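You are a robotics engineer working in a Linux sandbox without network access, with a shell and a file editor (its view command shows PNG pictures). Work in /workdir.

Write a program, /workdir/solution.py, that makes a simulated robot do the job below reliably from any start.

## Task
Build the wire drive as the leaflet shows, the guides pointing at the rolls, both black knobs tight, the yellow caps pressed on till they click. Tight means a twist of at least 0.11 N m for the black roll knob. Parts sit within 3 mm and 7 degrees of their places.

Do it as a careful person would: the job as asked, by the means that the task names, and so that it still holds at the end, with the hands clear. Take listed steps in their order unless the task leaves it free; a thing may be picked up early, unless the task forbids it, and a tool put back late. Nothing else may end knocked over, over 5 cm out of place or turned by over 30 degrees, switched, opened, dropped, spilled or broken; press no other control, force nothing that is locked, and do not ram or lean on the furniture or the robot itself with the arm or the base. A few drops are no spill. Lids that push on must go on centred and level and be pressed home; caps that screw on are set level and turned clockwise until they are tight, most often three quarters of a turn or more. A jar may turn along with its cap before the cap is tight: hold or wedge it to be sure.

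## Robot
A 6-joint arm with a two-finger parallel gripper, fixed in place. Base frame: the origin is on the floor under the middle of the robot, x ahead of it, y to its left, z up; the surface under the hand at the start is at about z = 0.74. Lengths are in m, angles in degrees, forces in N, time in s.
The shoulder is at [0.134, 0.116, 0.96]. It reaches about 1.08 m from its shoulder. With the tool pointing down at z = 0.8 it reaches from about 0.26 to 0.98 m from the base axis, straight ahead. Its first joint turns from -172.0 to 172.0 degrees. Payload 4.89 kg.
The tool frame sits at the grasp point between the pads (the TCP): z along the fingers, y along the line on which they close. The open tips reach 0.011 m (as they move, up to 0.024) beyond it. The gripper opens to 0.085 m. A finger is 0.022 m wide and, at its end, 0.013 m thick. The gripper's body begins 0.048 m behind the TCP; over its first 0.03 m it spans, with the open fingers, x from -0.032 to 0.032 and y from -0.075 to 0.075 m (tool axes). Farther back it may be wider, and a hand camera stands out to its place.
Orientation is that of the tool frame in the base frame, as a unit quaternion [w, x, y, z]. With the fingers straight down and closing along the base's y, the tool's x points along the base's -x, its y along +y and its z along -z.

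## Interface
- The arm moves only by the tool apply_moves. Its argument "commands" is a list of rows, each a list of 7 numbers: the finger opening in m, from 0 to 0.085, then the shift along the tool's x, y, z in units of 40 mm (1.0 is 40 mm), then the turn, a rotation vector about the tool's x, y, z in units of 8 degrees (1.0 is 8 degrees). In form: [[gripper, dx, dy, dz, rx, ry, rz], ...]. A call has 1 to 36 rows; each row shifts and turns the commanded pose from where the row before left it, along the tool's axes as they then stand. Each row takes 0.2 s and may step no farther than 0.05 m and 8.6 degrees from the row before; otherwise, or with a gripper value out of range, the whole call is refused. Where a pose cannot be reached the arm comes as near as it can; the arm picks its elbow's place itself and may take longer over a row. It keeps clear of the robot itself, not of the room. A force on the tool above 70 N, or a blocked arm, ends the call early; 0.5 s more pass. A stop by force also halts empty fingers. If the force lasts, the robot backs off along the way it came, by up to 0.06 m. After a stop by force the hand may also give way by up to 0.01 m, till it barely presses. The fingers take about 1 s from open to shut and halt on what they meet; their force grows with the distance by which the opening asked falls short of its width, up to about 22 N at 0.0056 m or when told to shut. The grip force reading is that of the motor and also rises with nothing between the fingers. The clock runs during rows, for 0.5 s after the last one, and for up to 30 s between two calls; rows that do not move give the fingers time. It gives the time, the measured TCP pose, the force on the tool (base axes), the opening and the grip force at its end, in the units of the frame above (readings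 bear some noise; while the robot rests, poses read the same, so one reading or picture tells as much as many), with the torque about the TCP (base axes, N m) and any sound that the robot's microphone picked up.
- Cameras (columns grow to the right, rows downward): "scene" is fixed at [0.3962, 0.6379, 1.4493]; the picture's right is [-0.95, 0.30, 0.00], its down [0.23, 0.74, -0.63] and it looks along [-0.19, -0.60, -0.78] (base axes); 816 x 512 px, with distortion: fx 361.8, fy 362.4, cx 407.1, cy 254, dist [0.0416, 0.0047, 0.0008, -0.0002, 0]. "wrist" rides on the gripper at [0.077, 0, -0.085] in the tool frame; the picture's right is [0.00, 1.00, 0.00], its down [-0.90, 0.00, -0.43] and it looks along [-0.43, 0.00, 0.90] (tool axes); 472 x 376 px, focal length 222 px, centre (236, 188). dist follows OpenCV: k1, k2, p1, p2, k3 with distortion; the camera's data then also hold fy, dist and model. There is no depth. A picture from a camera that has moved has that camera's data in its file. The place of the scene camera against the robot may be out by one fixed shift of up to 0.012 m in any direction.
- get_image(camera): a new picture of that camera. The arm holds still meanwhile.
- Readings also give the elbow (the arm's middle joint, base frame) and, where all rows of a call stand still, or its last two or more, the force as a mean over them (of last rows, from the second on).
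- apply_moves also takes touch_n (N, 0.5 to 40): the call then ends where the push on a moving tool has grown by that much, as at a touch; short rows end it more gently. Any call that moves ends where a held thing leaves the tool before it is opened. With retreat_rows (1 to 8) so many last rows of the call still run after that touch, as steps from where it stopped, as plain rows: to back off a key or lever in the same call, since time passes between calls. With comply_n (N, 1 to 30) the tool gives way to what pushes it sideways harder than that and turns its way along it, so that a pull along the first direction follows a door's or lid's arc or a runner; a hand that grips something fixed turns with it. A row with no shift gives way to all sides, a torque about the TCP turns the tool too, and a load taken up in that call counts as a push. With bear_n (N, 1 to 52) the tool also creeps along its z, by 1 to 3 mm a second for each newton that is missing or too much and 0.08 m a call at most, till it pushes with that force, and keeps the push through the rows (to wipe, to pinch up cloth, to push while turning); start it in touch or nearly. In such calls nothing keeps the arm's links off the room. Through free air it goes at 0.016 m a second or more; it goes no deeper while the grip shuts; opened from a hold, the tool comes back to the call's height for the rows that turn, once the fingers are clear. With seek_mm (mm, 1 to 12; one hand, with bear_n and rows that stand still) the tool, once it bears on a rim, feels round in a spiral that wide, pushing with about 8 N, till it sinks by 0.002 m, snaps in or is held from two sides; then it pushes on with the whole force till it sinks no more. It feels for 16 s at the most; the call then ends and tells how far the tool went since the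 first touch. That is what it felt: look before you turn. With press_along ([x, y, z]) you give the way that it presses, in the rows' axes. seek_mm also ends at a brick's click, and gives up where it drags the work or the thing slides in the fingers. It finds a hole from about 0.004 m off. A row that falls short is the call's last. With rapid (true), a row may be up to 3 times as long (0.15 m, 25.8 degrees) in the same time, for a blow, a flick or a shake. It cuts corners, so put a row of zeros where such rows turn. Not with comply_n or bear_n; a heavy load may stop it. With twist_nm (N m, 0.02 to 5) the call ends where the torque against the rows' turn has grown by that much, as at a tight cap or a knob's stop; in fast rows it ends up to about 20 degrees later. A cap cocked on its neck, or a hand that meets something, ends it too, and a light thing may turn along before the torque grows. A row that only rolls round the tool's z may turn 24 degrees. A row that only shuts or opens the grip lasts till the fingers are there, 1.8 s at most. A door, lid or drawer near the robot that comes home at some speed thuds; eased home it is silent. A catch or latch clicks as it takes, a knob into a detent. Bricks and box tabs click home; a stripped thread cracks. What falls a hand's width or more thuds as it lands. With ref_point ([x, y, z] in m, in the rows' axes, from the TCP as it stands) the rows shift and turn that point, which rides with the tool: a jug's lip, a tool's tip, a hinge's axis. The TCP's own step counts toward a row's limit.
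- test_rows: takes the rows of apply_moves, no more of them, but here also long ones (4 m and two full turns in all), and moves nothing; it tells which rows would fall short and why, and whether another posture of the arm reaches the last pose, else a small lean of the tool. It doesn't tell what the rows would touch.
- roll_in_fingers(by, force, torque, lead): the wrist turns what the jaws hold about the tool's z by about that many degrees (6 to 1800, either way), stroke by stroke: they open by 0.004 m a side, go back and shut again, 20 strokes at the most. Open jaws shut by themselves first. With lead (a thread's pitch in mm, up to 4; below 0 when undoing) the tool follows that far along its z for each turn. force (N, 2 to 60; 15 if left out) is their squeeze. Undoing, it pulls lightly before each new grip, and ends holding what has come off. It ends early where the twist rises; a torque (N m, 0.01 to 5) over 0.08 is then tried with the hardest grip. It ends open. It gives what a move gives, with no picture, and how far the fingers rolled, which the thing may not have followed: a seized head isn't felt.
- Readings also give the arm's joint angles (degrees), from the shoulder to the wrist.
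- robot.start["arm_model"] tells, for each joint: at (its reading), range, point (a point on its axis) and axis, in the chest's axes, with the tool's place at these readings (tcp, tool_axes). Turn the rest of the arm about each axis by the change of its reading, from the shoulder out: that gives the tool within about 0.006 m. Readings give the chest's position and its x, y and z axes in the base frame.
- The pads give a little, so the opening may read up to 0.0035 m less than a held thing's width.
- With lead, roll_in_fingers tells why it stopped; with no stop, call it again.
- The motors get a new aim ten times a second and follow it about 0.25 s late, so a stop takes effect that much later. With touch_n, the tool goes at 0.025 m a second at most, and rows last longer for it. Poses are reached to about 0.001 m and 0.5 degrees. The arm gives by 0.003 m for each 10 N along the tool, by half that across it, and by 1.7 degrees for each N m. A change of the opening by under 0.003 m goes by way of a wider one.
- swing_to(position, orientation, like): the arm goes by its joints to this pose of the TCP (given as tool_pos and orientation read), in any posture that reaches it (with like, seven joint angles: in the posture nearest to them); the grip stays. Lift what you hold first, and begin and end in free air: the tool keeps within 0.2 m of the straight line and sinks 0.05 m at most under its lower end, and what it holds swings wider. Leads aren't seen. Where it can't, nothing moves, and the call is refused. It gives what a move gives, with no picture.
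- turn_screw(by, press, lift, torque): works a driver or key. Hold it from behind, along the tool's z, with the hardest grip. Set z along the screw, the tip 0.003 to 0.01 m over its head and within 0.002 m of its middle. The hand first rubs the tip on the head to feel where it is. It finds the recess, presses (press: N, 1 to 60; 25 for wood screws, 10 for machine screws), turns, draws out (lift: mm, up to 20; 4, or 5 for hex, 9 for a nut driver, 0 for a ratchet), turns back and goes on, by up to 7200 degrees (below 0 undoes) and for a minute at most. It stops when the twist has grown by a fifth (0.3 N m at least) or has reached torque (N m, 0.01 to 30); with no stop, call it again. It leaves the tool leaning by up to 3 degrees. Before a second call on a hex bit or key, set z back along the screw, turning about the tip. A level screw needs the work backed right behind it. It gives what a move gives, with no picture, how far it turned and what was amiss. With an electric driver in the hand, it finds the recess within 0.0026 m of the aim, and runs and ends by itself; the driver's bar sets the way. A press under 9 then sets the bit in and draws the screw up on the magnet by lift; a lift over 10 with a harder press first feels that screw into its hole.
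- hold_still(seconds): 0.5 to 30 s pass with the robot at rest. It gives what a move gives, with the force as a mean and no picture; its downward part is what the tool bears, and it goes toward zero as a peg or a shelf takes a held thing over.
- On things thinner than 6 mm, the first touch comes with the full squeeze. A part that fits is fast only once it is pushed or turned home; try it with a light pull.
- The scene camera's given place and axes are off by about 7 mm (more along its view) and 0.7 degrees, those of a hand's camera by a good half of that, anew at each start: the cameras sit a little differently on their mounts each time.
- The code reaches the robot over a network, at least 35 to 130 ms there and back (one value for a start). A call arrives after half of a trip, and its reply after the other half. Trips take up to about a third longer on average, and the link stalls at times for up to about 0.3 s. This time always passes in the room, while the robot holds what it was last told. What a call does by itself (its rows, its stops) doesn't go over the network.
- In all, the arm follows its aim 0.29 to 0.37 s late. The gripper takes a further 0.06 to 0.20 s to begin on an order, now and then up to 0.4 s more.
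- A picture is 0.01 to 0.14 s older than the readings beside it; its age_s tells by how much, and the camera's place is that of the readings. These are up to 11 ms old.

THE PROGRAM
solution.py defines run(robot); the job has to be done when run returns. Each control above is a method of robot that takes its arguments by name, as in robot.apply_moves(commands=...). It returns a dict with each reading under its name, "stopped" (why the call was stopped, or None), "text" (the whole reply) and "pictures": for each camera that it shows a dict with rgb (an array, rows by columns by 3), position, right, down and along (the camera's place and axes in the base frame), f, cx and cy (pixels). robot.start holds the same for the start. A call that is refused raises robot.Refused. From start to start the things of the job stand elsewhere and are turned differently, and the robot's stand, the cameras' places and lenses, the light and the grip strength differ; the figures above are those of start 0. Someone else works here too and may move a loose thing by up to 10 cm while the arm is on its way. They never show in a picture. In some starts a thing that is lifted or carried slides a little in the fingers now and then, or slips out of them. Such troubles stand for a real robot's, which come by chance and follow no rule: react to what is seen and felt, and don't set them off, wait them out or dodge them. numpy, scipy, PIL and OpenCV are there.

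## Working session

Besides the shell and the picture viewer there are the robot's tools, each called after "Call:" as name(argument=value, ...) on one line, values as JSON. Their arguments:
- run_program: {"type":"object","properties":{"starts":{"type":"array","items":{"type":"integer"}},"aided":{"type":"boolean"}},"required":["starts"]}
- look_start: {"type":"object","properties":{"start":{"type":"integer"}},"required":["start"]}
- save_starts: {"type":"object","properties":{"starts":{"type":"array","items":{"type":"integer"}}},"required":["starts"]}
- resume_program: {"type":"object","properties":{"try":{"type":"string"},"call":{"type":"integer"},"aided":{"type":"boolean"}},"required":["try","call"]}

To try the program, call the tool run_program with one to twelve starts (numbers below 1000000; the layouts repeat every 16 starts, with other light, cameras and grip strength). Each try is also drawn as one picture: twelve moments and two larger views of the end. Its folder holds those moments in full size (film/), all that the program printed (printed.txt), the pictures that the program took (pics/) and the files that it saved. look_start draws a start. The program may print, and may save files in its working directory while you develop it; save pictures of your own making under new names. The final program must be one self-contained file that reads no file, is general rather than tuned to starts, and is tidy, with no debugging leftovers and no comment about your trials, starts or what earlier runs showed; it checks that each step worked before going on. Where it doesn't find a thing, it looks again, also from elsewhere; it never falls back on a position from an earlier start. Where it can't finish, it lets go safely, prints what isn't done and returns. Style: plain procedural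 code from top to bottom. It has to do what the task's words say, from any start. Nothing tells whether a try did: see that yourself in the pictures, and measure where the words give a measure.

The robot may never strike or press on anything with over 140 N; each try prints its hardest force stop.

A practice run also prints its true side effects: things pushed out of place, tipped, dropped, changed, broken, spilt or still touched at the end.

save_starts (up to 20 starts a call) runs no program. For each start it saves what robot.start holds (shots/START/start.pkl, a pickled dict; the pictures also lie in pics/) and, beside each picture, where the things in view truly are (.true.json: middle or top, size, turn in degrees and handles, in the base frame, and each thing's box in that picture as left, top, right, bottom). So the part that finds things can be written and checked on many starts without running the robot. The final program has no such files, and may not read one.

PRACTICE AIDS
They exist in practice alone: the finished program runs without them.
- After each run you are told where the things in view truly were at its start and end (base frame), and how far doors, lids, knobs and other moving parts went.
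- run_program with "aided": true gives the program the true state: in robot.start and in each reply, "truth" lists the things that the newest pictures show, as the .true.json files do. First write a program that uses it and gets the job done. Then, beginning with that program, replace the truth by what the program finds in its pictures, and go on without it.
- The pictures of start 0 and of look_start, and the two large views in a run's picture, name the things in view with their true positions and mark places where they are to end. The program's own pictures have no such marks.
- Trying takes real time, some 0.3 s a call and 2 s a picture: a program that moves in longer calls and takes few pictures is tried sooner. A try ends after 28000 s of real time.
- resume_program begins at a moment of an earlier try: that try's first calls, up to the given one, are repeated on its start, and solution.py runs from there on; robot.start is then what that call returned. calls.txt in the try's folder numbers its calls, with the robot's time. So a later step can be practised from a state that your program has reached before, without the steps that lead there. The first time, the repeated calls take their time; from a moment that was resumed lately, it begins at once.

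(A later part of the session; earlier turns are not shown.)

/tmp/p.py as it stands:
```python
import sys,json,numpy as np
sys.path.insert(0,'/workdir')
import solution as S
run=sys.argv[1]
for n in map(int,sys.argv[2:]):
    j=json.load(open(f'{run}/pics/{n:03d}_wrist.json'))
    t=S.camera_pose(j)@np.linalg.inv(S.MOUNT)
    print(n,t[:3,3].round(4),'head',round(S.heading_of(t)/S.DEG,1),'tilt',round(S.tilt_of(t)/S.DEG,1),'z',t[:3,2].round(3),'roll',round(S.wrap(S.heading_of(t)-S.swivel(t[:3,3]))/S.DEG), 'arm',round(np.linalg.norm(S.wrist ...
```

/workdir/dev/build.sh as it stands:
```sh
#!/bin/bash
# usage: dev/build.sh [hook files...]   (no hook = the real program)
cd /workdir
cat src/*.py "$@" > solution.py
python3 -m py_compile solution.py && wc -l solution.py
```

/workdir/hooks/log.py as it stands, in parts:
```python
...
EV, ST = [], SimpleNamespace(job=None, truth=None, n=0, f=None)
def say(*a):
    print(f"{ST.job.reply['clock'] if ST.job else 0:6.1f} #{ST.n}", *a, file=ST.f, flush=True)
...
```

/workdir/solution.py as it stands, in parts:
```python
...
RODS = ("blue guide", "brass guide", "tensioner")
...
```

View /workdir/v/a.png

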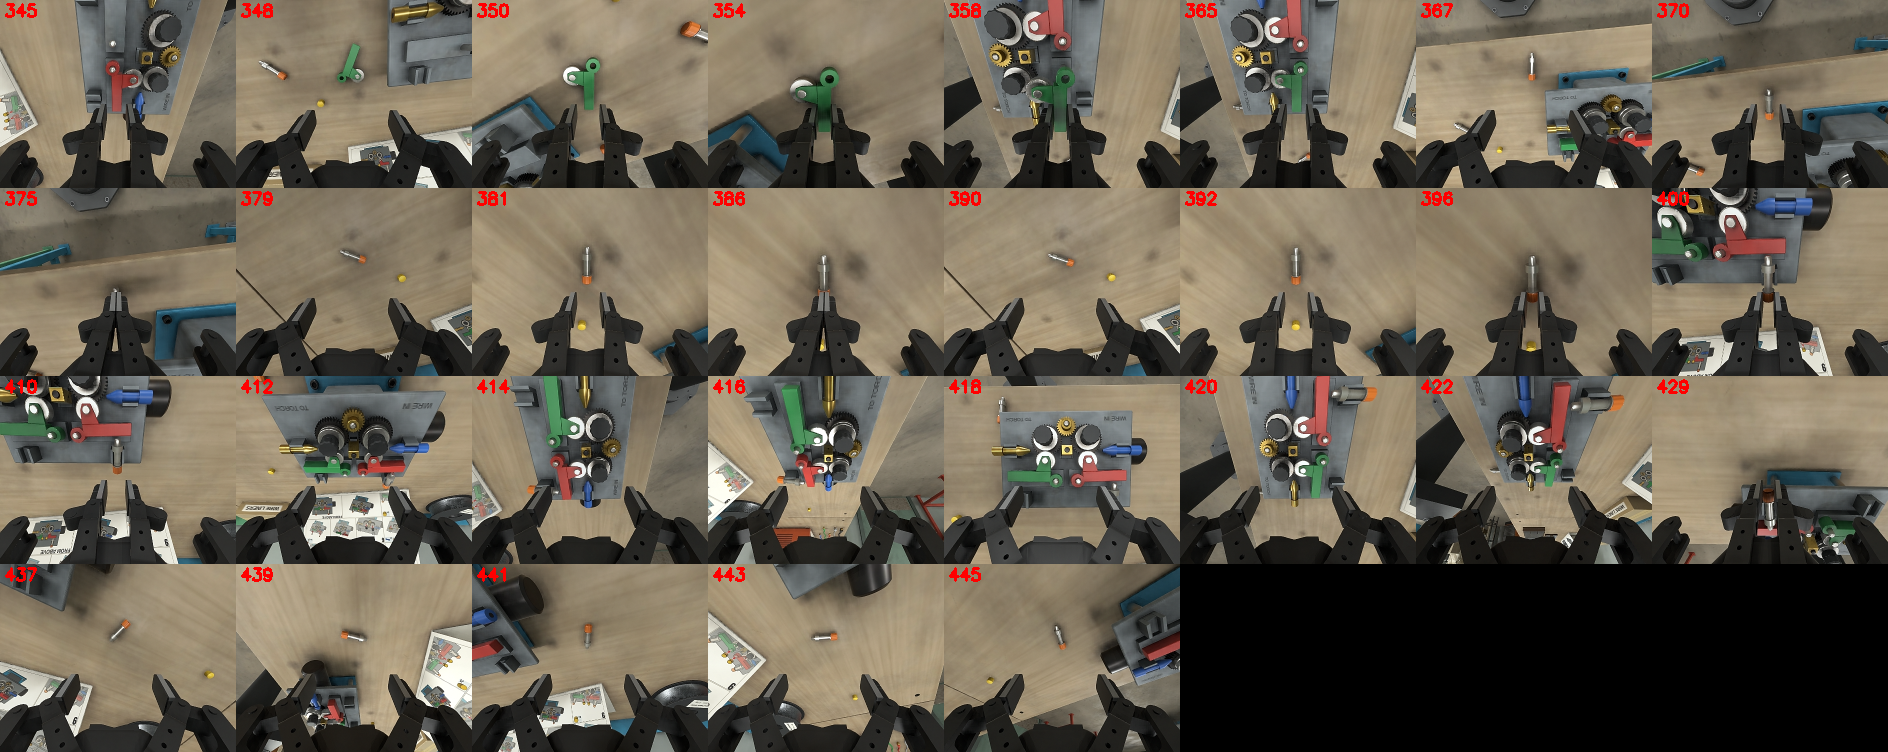

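```bash
cd /workdir; python /tmp/p.py runs/033_start233 370 375 381 386 392 396; python - <<'E'
import cv2,numpy as np
t=[]
for n in (375,386,396,510,529,570):
    im=cv2.imread(f'runs/033_start233/pics/{n}_wrist.png')[110:310,170:300]
    im=cv2.resize(im,None,fx=2.4,fy=2.4,interpolation=cv2.INTER_CUBIC);im=(255*(im/255.)**0.7).astype(np.uint8);cv2.putText(im,str(n),(4,16),0,.55,(0,0,255),2);t.append(im)
cv2.imwrite('v/a.png',np.hstack(t))
E
sed -n 335,372p runs/033_start233/calls.txt | tr '\n' ';'; cat runs/033_start233/pics/510_wrist.json | head -c 700
```

```text
370 [ 0.4056 -0.2083  0.8114] head -52.3 tilt 0.1 z [ 0.001 -0.001 -1.   ] roll -2 arm 0.295
375 [ 0.4078 -0.2088  0.7731] head -52.2 tilt 0.4 z [ 0.006 -0.003 -1.   ] roll -2 arm 0.286
381 [ 0.4095 -0.4725  0.812 ] head 1.6 tilt 0.1 z [ 0.002  0.001 -1.   ] roll 68 arm 0.481
386 [ 0.4061 -0.4769  0.7735] head 1.2 tilt 0.1 z [ 0.002 -0.006 -1.   ] roll 68 arm 0.476
392 [ 0.409  -0.484   0.8128] head 1.3 tilt 0.1 z [ 0.002  0.002 -1.   ] roll 69 arm 0.491
396 [ 0.4067 -0.4856  0.7674] head 2.3 tilt 0.2 z [ 0.003  0.001 -1.   ] roll 70 arm 0.484
335 1023.5 s apply_moves;336 1026.0 s apply_moves;337 1028.0 s apply_moves;338 1028.1 s get_image;339 1030.8 s apply_moves;340 1032.6 s apply_moves;341 1037.0 s apply_moves;342 1037.2 s get_image;343 1042.7 s apply_moves;344 1042.9 s get_image;345 1045.1 s apply_moves;346 1047.6 s apply_moves;347 1049.6 s apply_moves;348 1049.8 s get_image;349 1051.0 s apply_moves;350 1055.1 s apply_moves;351 1055.2 s get_image;352 1057.1 s apply_moves;353 1058.5 s apply_moves;354 1059.9 s apply_moves;355 1061.3 s apply_moves;356 1062.5 s apply_moves;357 1064.6 s apply_moves;358 1068.0 s apply_moves;359 1070.3 s apply_moves;360 1072.1 s apply_moves;361 1072.2 s get_image;362 1075.0 s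 apply_moves;363 1075.1 s get_image;364 1079.9 s apply_moves;365 1080.1 s get_image;366 1082.3 s apply_moves;367 1082.5 s get_image;368 1088.0 s apply_moves;369 1088.2 s get_image;370 1093.2 s apply_moves;371 1093.3 s get_image;372 1095.3 s apply_moves;{"position": [0.4581, -0.2963, 0.8587], "right": [0.6811, -0.7322, 0.0016], "down": [-0.6634, -0.6162, 0.4247], "along": [-0.31, -0.2903, -0.9054], "f": 222.0, "cx": 236.0, "cy": 188.0, "age_s": 0.036}
```

View /workdir/v/a.png

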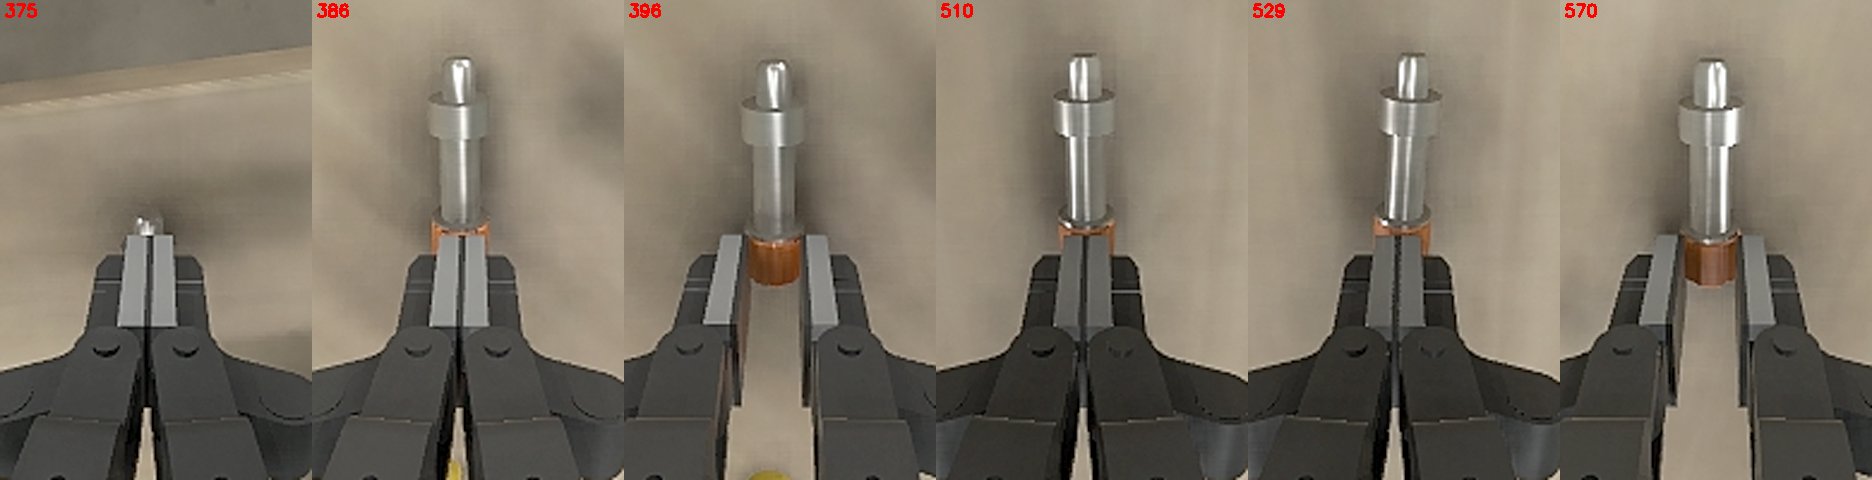

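```bash
cd /workdir; grep -c 'did not shut' runs/0{26,27,28,29,30,31,33}*/printed.txt | grep -v ':0'; cat hooks/log.py
```

```text
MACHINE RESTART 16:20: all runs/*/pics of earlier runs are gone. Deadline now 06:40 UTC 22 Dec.
runs/028_* = 200..211 UNAIDED clean build (keep/v028.py, keep/src028): 12/12 right, no side effects/force stops; slips recovered in 201(5),207(4),208(1),209(1),211(4+1 slide); moved parts 200,201,202,210; 206 two false seat alarms; 208 knob missed seat once.
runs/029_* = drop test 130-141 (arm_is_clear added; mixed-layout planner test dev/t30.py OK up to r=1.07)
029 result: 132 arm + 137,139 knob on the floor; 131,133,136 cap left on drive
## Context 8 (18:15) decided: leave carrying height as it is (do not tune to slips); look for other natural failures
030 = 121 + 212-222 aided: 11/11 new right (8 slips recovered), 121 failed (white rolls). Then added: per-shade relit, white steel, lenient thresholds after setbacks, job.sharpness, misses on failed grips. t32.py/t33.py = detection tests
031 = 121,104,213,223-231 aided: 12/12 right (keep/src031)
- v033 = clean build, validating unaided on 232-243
runs/030_start121/printed.txt:3
runs/030_start219/printed.txt:1
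runs/030_start222/printed.txt:1
runs/031_start223/printed.txt:1
runs/031_start224/printed.txt:1
runs/031_start229/printed.txt:1
runs/033_start233/printed.txt:4
runs/033_start240/printed.txt:1
import sys, traceback
EV, ST = [], SimpleNamespace(job=None, truth=None, n=0, f=None)
def say(*a):
    print(f"{ST.job.reply['clock'] if ST.job else 0:6.1f} #{ST.n}", *a, file=ST.f, flush=True)
def uv(p): return (carry(inv(ST.job.drive), p) * 1000).round()
def true_near(name, point):
    c = [t for t in ST.truth or [] if NAMES.get(t['name']) == name]
    return min(c, key=lambda t: norm(np.array(t['centre']) - point)) if c else None
def versus(name, frame):
    t = true_near(name, carry(frame, SHAPES[name].middle))
    if t is None: return ''
    f = true_part(t).frame; per = RESTS[name][0][2]
    dy = 0 if per == 1 else ((yaw_of(f) - yaw_of(frame)) / DEG + per / 2) % per - per / 2
    d = np.array(t['centre']) - carry(frame, SHAPES[name].middle)
    return f"true-est(tool) {(ST.job.at[:3, :3].T @ d * 1000).round(1)} dyaw {dy:.0f} " + ' '.join(f"{k}={t[k]}" for k in t if k not in ('name', 'centre', 'yaw', 'size', 'box', 'foot_top_z', 'boxes', 'handles'))
class Proxy:
    def __init__(s, r): s.r = r; s.start = r.start; s.Refused = r.Refused
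    def __getattr__(s, k):
        def call(**kw):
            r = getattr(s.r, k)(**kw); ST.n += 1
            if k == 'get_image':
                ST.truth = r.get('truth'); j = ST.job; tags = [f.name for f in traceback.extract_stack()[-8:-1] if f.name not in ('inner', 'snap')]
                EV.append(dict(n=ST.n, tags=tags, truth=ST.truth, at=j.at, opening=j.reply['opening'], held=j.held and (j.held.name, j.held.hold, j.held.width), fitted=[(p.name, p.frame) for p in j.fitted]))
            else:
                extra = [l for l in r['text'].split('\n') if not l.startswith(('clock', 'tool_pos', 'joint', 'elbow', 'chest', 'orientation', 'contact_force', 'truth', 'grasp', 'opening', 'wrist_t', 'mean f'))]
                if extra: say('     ', k, {a: b for a, b in kw.items() if a != 'commands'}, 'uv', uv(np.array(r['tool_pos'])) if hasattr(ST.job, 'drive') else '', 'op', r['opening'], 'F', r['contact_force'], ' | '.join(extra)[:230])
            return r
        return call
def watch(name, after):
    f = globals()[name]
    def inner(*a, **k):
        try: r = f(*a, **k)
        except (RuntimeError, LookupError) as e:
            if not hasattr(e, 'said'): say('!!', name, e, getattr(a[1], 'width', '') if len(a) > 1 and name == 'grasp' else ''); e.said = 1
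            raise
        try: after(r, *a)
        except Exception as e: say('LOGERR', name, repr(e))
        return r
    globals()[name] = inner
def sight(p): return p and f"{p.name}{'' if p.upright else '*'} {uv(middle_of(p))[:2]} f{p.fill:.2f} s{p.support:.2f} c{getattr(p,'clutter',0):.2f} v{p.seen:.2f} q{quality(ST.job, p):.1f}"
def dump(): pickle.dump(dict(ev=EV, drive=getattr(ST.job, 'drive', None), mount=ST.job.mount), open('ev.pkl', 'wb'))
watch('start_job', lambda r, robot: setattr(ST, 'job', r))
watch('find_drive', lambda r, job: say('drive', job.drive[:3, 3].round(4), round(yaw_of(job.drive) / DEG, 2)))
watch('survey', lambda r, job, *v: say('survey', v, len(job.loose), sorted(p.name for p in job.loose) if v == SURVEY[-1] else ''))
watch('inspect', lambda r, job, p, side: say('inspect', sight(p), '->', sight(r), versus(r.name, r.frame) if r else ''))
watch('choose_grip', lambda g, job, p: say('  grip', 'final' if g.final else 'FETCH', f"lean{np.arccos(np.clip(p.frame[2, 2], -1, 1)) / DEG:.0f} t{tilt_of(g.tool) / DEG:.0f} w{g.width * 1000:.0f} o{g.opening * 1000:.0f} m{g.merit * 1000:.0f}"))
watch('follow', lambda r, job, p: say('  follow', r, versus(p.name, p.frame)))
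watch('measure_hold', lambda r, job, p: say(f"  hold slid {r[0] * 1000:.1f} turned {r[1] / DEG:.1f} s{p.support:.2f} op{job.reply['opening'] * 1000:.1f}", versus(p.name, job.at @ p.hold)))
watch('lower_into', lambda r, job, p, seat, e: say('  lowered', six(inv(seat) @ job.at @ p.hold)))
watch('check_seat', lambda r, job, p, seat, pics: (say('  SEAT' if len(pics) == 1 else '  FINAL', p.name, r, f"s{p.support:.2f} mm{mismatch(p.name, p.frame, seat) * 1000:.1f}", six(inv(seat) @ p.frame)[[0, 1, 2, 5]], versus(p.name, seat)), EV[-1].update(seat=(p.name, seat))))
watch('start_thread', lambda r, job, p, seat, e: say('  thread', six(inv(seat) @ job.at @ p.hold)[:3]))
watch('do_step', lambda r, job, *a: (say('DONE', a[0], f"cpu {time.process_time():.0f}"), dump()))
watch('put_down', lambda r, job, p: say('  put down', uv(middle_of(p))))
watch('lay_in', lambda r, job, p, seat, e: say('  laid', six(inv(seat) @ job.at @ p.hold)))
def stray_note(r, job, pics, name, room, hint=None):
    s, sc, f = (r.support, 0, r.frame) if r else (0, 0, np.eye(4))
    say('  STRAY' if len(pics) == 6 else '  EXAM', name, bool(r), r and r.upright, uv(carry(f, SHAPES[name].middle)), f's{s:.2f} sc{sc:.2f} lean{np.arccos(np.clip(f[2, 2], -1, 1)) / DEG:.0f}', versus(name, f) if r else '')
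    EV[-1].update(stray=name, count=len(pics), room=room, hint=hint, loose=[(p.name, p.frame) for p in job.loose]); dump()
watch('fallen_part', stray_note)
for _n in ('bring_over', 'pick_up', 'grasp', 'tighten', 'press_home', 'take_part', 'fit_part', 'locate', 'straighten', 'free_hand', 'clear_drive'): watch(_n, lambda *a: None)
_run = run
def run(robot):
    np.set_printoptions(suppress=True, linewidth=200); cv2.setNumThreads(1)
    ST.f = open('log.txt', 'w')
    try: _run(Proxy(robot))
    except Exception: say('!! CRASH', traceback.format_exc()[-900:]); sys.stdout.write('CRASH\n')
    finally: dump(); ST.f.close()grep: runs/026*/printed.txt: No such file or directory
grep: runs/027*/printed.txt: No such file or directory
```

```bash
cd /workdir; for r in 030_start219 030_start222 031_start223 031_start224 031_start229; do echo == $r; grep -B7 'did not shut' runs/$r/log.txt | cut -c1-250 | tail -8; done
```

```text
== 030_start219
 577.5 #233       roll_in_fingers {'by': 1800, 'force': 15, 'torque': 0.16, 'lead': 1.0} uv [-33.   1.  60.] op 0.0376 F [-0.7, 0.3, 0.7] fingers rolled: 208.0 | strokes: 4 | stopped: the twist at the wrist rose to the torque asked for
 615.3 #236       apply_moves {'twist_nm': 0.12} uv [-32.   2.  58.] op 0.0251 F [-0.5, 0.5, 0.4] stopped in row 3: the torque grew by the amount asked; the commanded pose is now the measured one
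 620.5 #239 DONE knob cpu 67
 623.9 #241 inspect knob [319. -82.] f0.77 s0.50 c0.00 v1.00 q9.8 -> knob [318. -82.] f0.77 s0.59 c0.00 v1.00 q11.3 true-est(tool) [-0.6  0.6 -0.3] dyaw 0 tilt=0
 623.9 #241   grip final lean0 t0 w25 o39 m17
 626.3 #243   follow True true-est(tool) [-0.3  1.  -0.3] dyaw 0 tilt=0
 633.4 #248   hold slid 0.0 turned 0.0 s0.06 op0.0 true-est(tool) [-84.   33.7  -0.8] dyaw 0 tilt=0
 637.1 #250 !! grasp the fingers did not shut on the knob 0.0
== 030_start222
 232.5 #102   lowered [ 0.9 -0.1 -0.1 -0.3 -0.1  0. ]
 235.8 #105   SEAT pinion True s0.28 mm0.9 [-0.8  0.2 -0.1 -0.1] true-est(tool) [ 0.1 -0.8  0.2] dyaw 0 tilt=0
 235.8 #105 DONE pinion cpu 65
 238.7 #107 inspect gear [144. -22.] f0.73 s0.50 c0.00 v1.00 q8.2 -> gear [145. -22.] f0.68 s0.50 c0.00 v1.00 q9.5 true-est(tool) [ 0.2 -1.  -0.5] dyaw 0 tilt=0
 238.7 #107   grip final lean0 t0 w18 o32 m15
 243.0 #109   follow True true-est(tool) [-73.4 -43.3  -0.7] dyaw 0 tilt=0
 250.4 #114   hold slid 0.1 turned 0.0 s0.01 op0.2 true-est(tool) [-74.  -42.4  -0.4] dyaw 0 tilt=0
 254.2 #116 !! grasp the fingers did not shut on the gear 0.0002
== 031_start223
 361.1 #167   lowered [ 0.1  0.1  1.1 -0.  -0.  -0.1]
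 364.4 #170   SEAT blue guide True s0.51 mm1.4 [-0.2 -0.7  0.5  0.9] true-est(tool) [ 1.1 -0.7 -0.6] dyaw 0 tilt=0
 364.4 #170 DONE blue guide cpu 57
 371.5 #172 inspect brass guide [222. 168.] f0.70 s0.54 c0.00 v1.00 q9.5 -> brass guide [221. 167.] f0.64 s0.55 c0.00 v1.00 q10.8 true-est(tool) [-1.3 -0.5 -0.1] dyaw -0 tilt=0
 371.5 #172   grip final lean0 t0 w14 o28 m9
 376.4 #174   follow True true-est(tool) [-0.1 -1.4 -0.1] dyaw -0 tilt=0
 385.7 #180   hold slid 0.1 turned 0.0 s0.00 op0.0 true-est(tool) [59.1 27.1 -0.9] dyaw -0 tilt=116
 389.5 #182 !! grasp the fingers did not shut on the brass guide 0.0
== 031_start224
 379.1 #193   lowered [-0.4 -0.2  1.4 -0.2  1.  -0.1]
 382.9 #196   SEAT brass guide True s0.59 mm1.2 [-0.2 -1.  -0.2  0.2] true-est(tool) [-1.2  0.2 -0.4] dyaw 0 tilt=0
 382.9 #196 DONE brass guide cpu 69
 389.9 #198 inspect knob [-348.   40.] f0.79 s0.72 c0.00 v1.00 q12.6 -> knob [-349.   39.] f0.79 s0.76 c0.00 v1.00 q14.3 true-est(tool) [-0.1 -0.9 -0.1] dyaw 0 tilt=0
 389.9 #198   grip final lean0 t0 w25 o39 m17
 393.2 #200   follow True true-est(tool) [ 0.2 -1.  -0.1] dyaw 0 tilt=0
 402.0 #206   hold slid 0.1 turned 0.0 s0.06 op0.0 true-est(tool) [-33.2 -45.2  -0.1] dyaw 0 tilt=0
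 405.7 #208 !! grasp the fingers did not shut on the knob 0.0
== 031_start229
 118.4 #43   lowered [ 0.8  0.3 -0.   0.8  0.9 -0.3]
 121.5 #46   SEAT block True s0.62 mm0.5 [-0.2  0.1 -0.1  0.9] true-est(tool) [ 0.1  1.1 -0.1] dyaw -0 tilt=0
 121.5 #46 DONE block cpu 49
 128.1 #48 inspect pinion [-418.  137.] f0.64 s0.61 c0.00 v1.00 q9.9 -> pinion [-417.  138.] f0.64 s0.47 c0.00 v1.00 q8.7 true-est(tool) [-1.4  0.4  0.4] dyaw 0 tilt=0
 128.1 #48   grip final lean0 t0 w16 o30 m17
 131.2 #50   follow True true-est(tool) [-1.2 -0.7  0.2] dyaw 0 tilt=0
 137.4 #54   hold slid 0.4 turned 0.0 s0.05 op0.4 true-est(tool) [ 0.6 71.1  0.5] dyaw 0 tilt=0
 140.9 #56 !! grasp the fingers did not shut on the pinion 0.0004
```

```bash
cd /workdir; cat hooks/truth.py | head -30; cat > hooks/grip.py <<'E'

STEPS = [s for s in STEPS if s[0] in RODS]
_take = take_reading
def take_reading(job, reply):
    r = _take(job, reply)
    names = [f.name for f in traceback.extract_stack()]
    if ST.f and 'grasp' in names:
        say('      R', names[names.index('grasp') + 1], 'pos', np.round(reply['tool_pos'], 4), 'aimz', round(job.aim[2, 3], 4), 'bias', (job.bias * 1000).round(1), 'op', reply['opening'], 'gf', reply['grasp_force'], 'F', reply['contact_force'], 'bench', round(job.bench, 4))
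    return r
E
dev/build.sh hooks/truth.py hooks/log.py hooks/grip.py
```

```text
import pickle, time
NAMES = {"small pinion": "pinion", "guide block": "block", "blue inlet guide": "blue guide", "brass outlet guide": "brass guide", "large gear": "gear", "feed roll": "roll", "red pressure arm": "red arm", "green pressure arm": "green arm", "orange tensioner": "tensioner", "black roll knob": "knob", "yellow pivot cap": "cap"}
def true_part(t):
    name = NAMES[t['name']]; c = np.array(t['centre'], float); yaw = t['yaw'] * DEG
    if 'guide' in name or name == 'tensioner': f = nudge(*c, rz=yaw + np.pi)
    elif 'arm' in name: f = nudge(*c, rz=yaw) @ nudge(-0.0307 if name[0] == 'g' else 0.0307, 0.0177, -0.0093)
    else: f = nudge(*c, rz=yaw) @ nudge(z=-t['size'][2] / 2)
    return SimpleNamespace(name=name, shape=SHAPES[name], frame=f, tilt=t.get('tilt', 0), upright=True)
def true_parts(truth): return [true_part(t) for t in truth or [] if t['name'] in NAMES]
def six(f): return np.r_[f[:3, 3] * 1000, Rotation.from_matrix(f[:3, :3]).as_rotvec() / DEG].round(1)
1802 solution.py
```

Call:
run_program(starts=[233], aided=true)

```text
start 233: the program ran to its end; ended at 501 s after 218 calls; force stops 0; side effects: none; picture: runs/034_start233/film.png
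truly, at the start (base frame, m): small pinion middle [0.618, -0.063, 0.75], turned -148.0 degrees; guide block middle [0.836, 0.188, 0.756], turned -135.0 degrees; blue inlet guide middle [0.851, -0.072, 0.747], turned 42.0 degrees; brass outlet guide middle [0.641, -0.346, 0.747], turned 93.0 degrees; large gear middle [0.806, -0.27, 0.751], turned -46.0 degrees; feed roll middle [0.743, -0.009, 0.746], turned -125.0 degrees; red pressure arm middle [0.777, -0.131, 0.749], turned 2.0 degrees; orange tensioner middle [0.378, -0.476, 0.747], turned 0.0 degrees; large gear middle [0.396, -0.329, 0.751], turned -136.0 degrees; feed roll middle [0.28, -0.388, 0.746], turned -124.0 degrees; green pressure arm middle [0.511, -0.363, 0.749], turned 107.0 degrees; orange tensioner middle [0.415, -0.22, 0.747], turned -51.0 degrees; black roll knob middle [0.71, 0.072, 0.749], turned 171.0 degrees; yellow pivot cap middle [0.972, 0.055, 0.747], turned -30.0 degrees; black roll knob middle [0.278, -0.49, 0.749], turned -178.0 degrees; yellow pivot cap middle [0.502, -0.484, 0.747], turned -21.0 degrees
truly, at the end (base frame, m): blue inlet guide middle [0.638, -0.138, 0.828], turned 44.0 degrees; brass outlet guide middle [0.519, -0.256, 0.828], turned -135.0 degrees; large gear middle [0.806, -0.27, 0.751], turned -46.0 degrees; feed roll middle [0.743, -0.009, 0.746], turned -125.0 degrees; red pressure arm middle [0.777, -0.131, 0.749], turned 2.0 degrees; orange tensioner middle [0.682, -0.201, 0.83], turned -45.0 degrees; large gear middle [0.396, -0.329, 0.751], turned -136.0 degrees; feed roll middle [0.28, -0.388, 0.746], turned -124.0 degrees; green pressure arm middle [0.511, -0.363, 0.749], turned 107.0 degrees; orange tensioner middle [0.584, -0.3, 0.83], turned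 -45.0 degrees; black roll knob middle [0.71, 0.072, 0.749], turned 171.0 degrees; yellow pivot cap middle [0.972, 0.055, 0.747], turned -30.0 degrees; black roll knob middle [0.278, -0.49, 0.749], turned -178.0 degrees; yellow pivot cap middle [0.502, -0.484, 0.747], turned -21.0 degrees; leaflet middle [0.854, -0.464, 0.873], turned -128.0 degrees
Setback: the fingers did not shut on the tensioner
Setback: the fingers did not shut on the tensioner
Setback: the tensioner does not seem to be in its seat
The wire drive is built.
```

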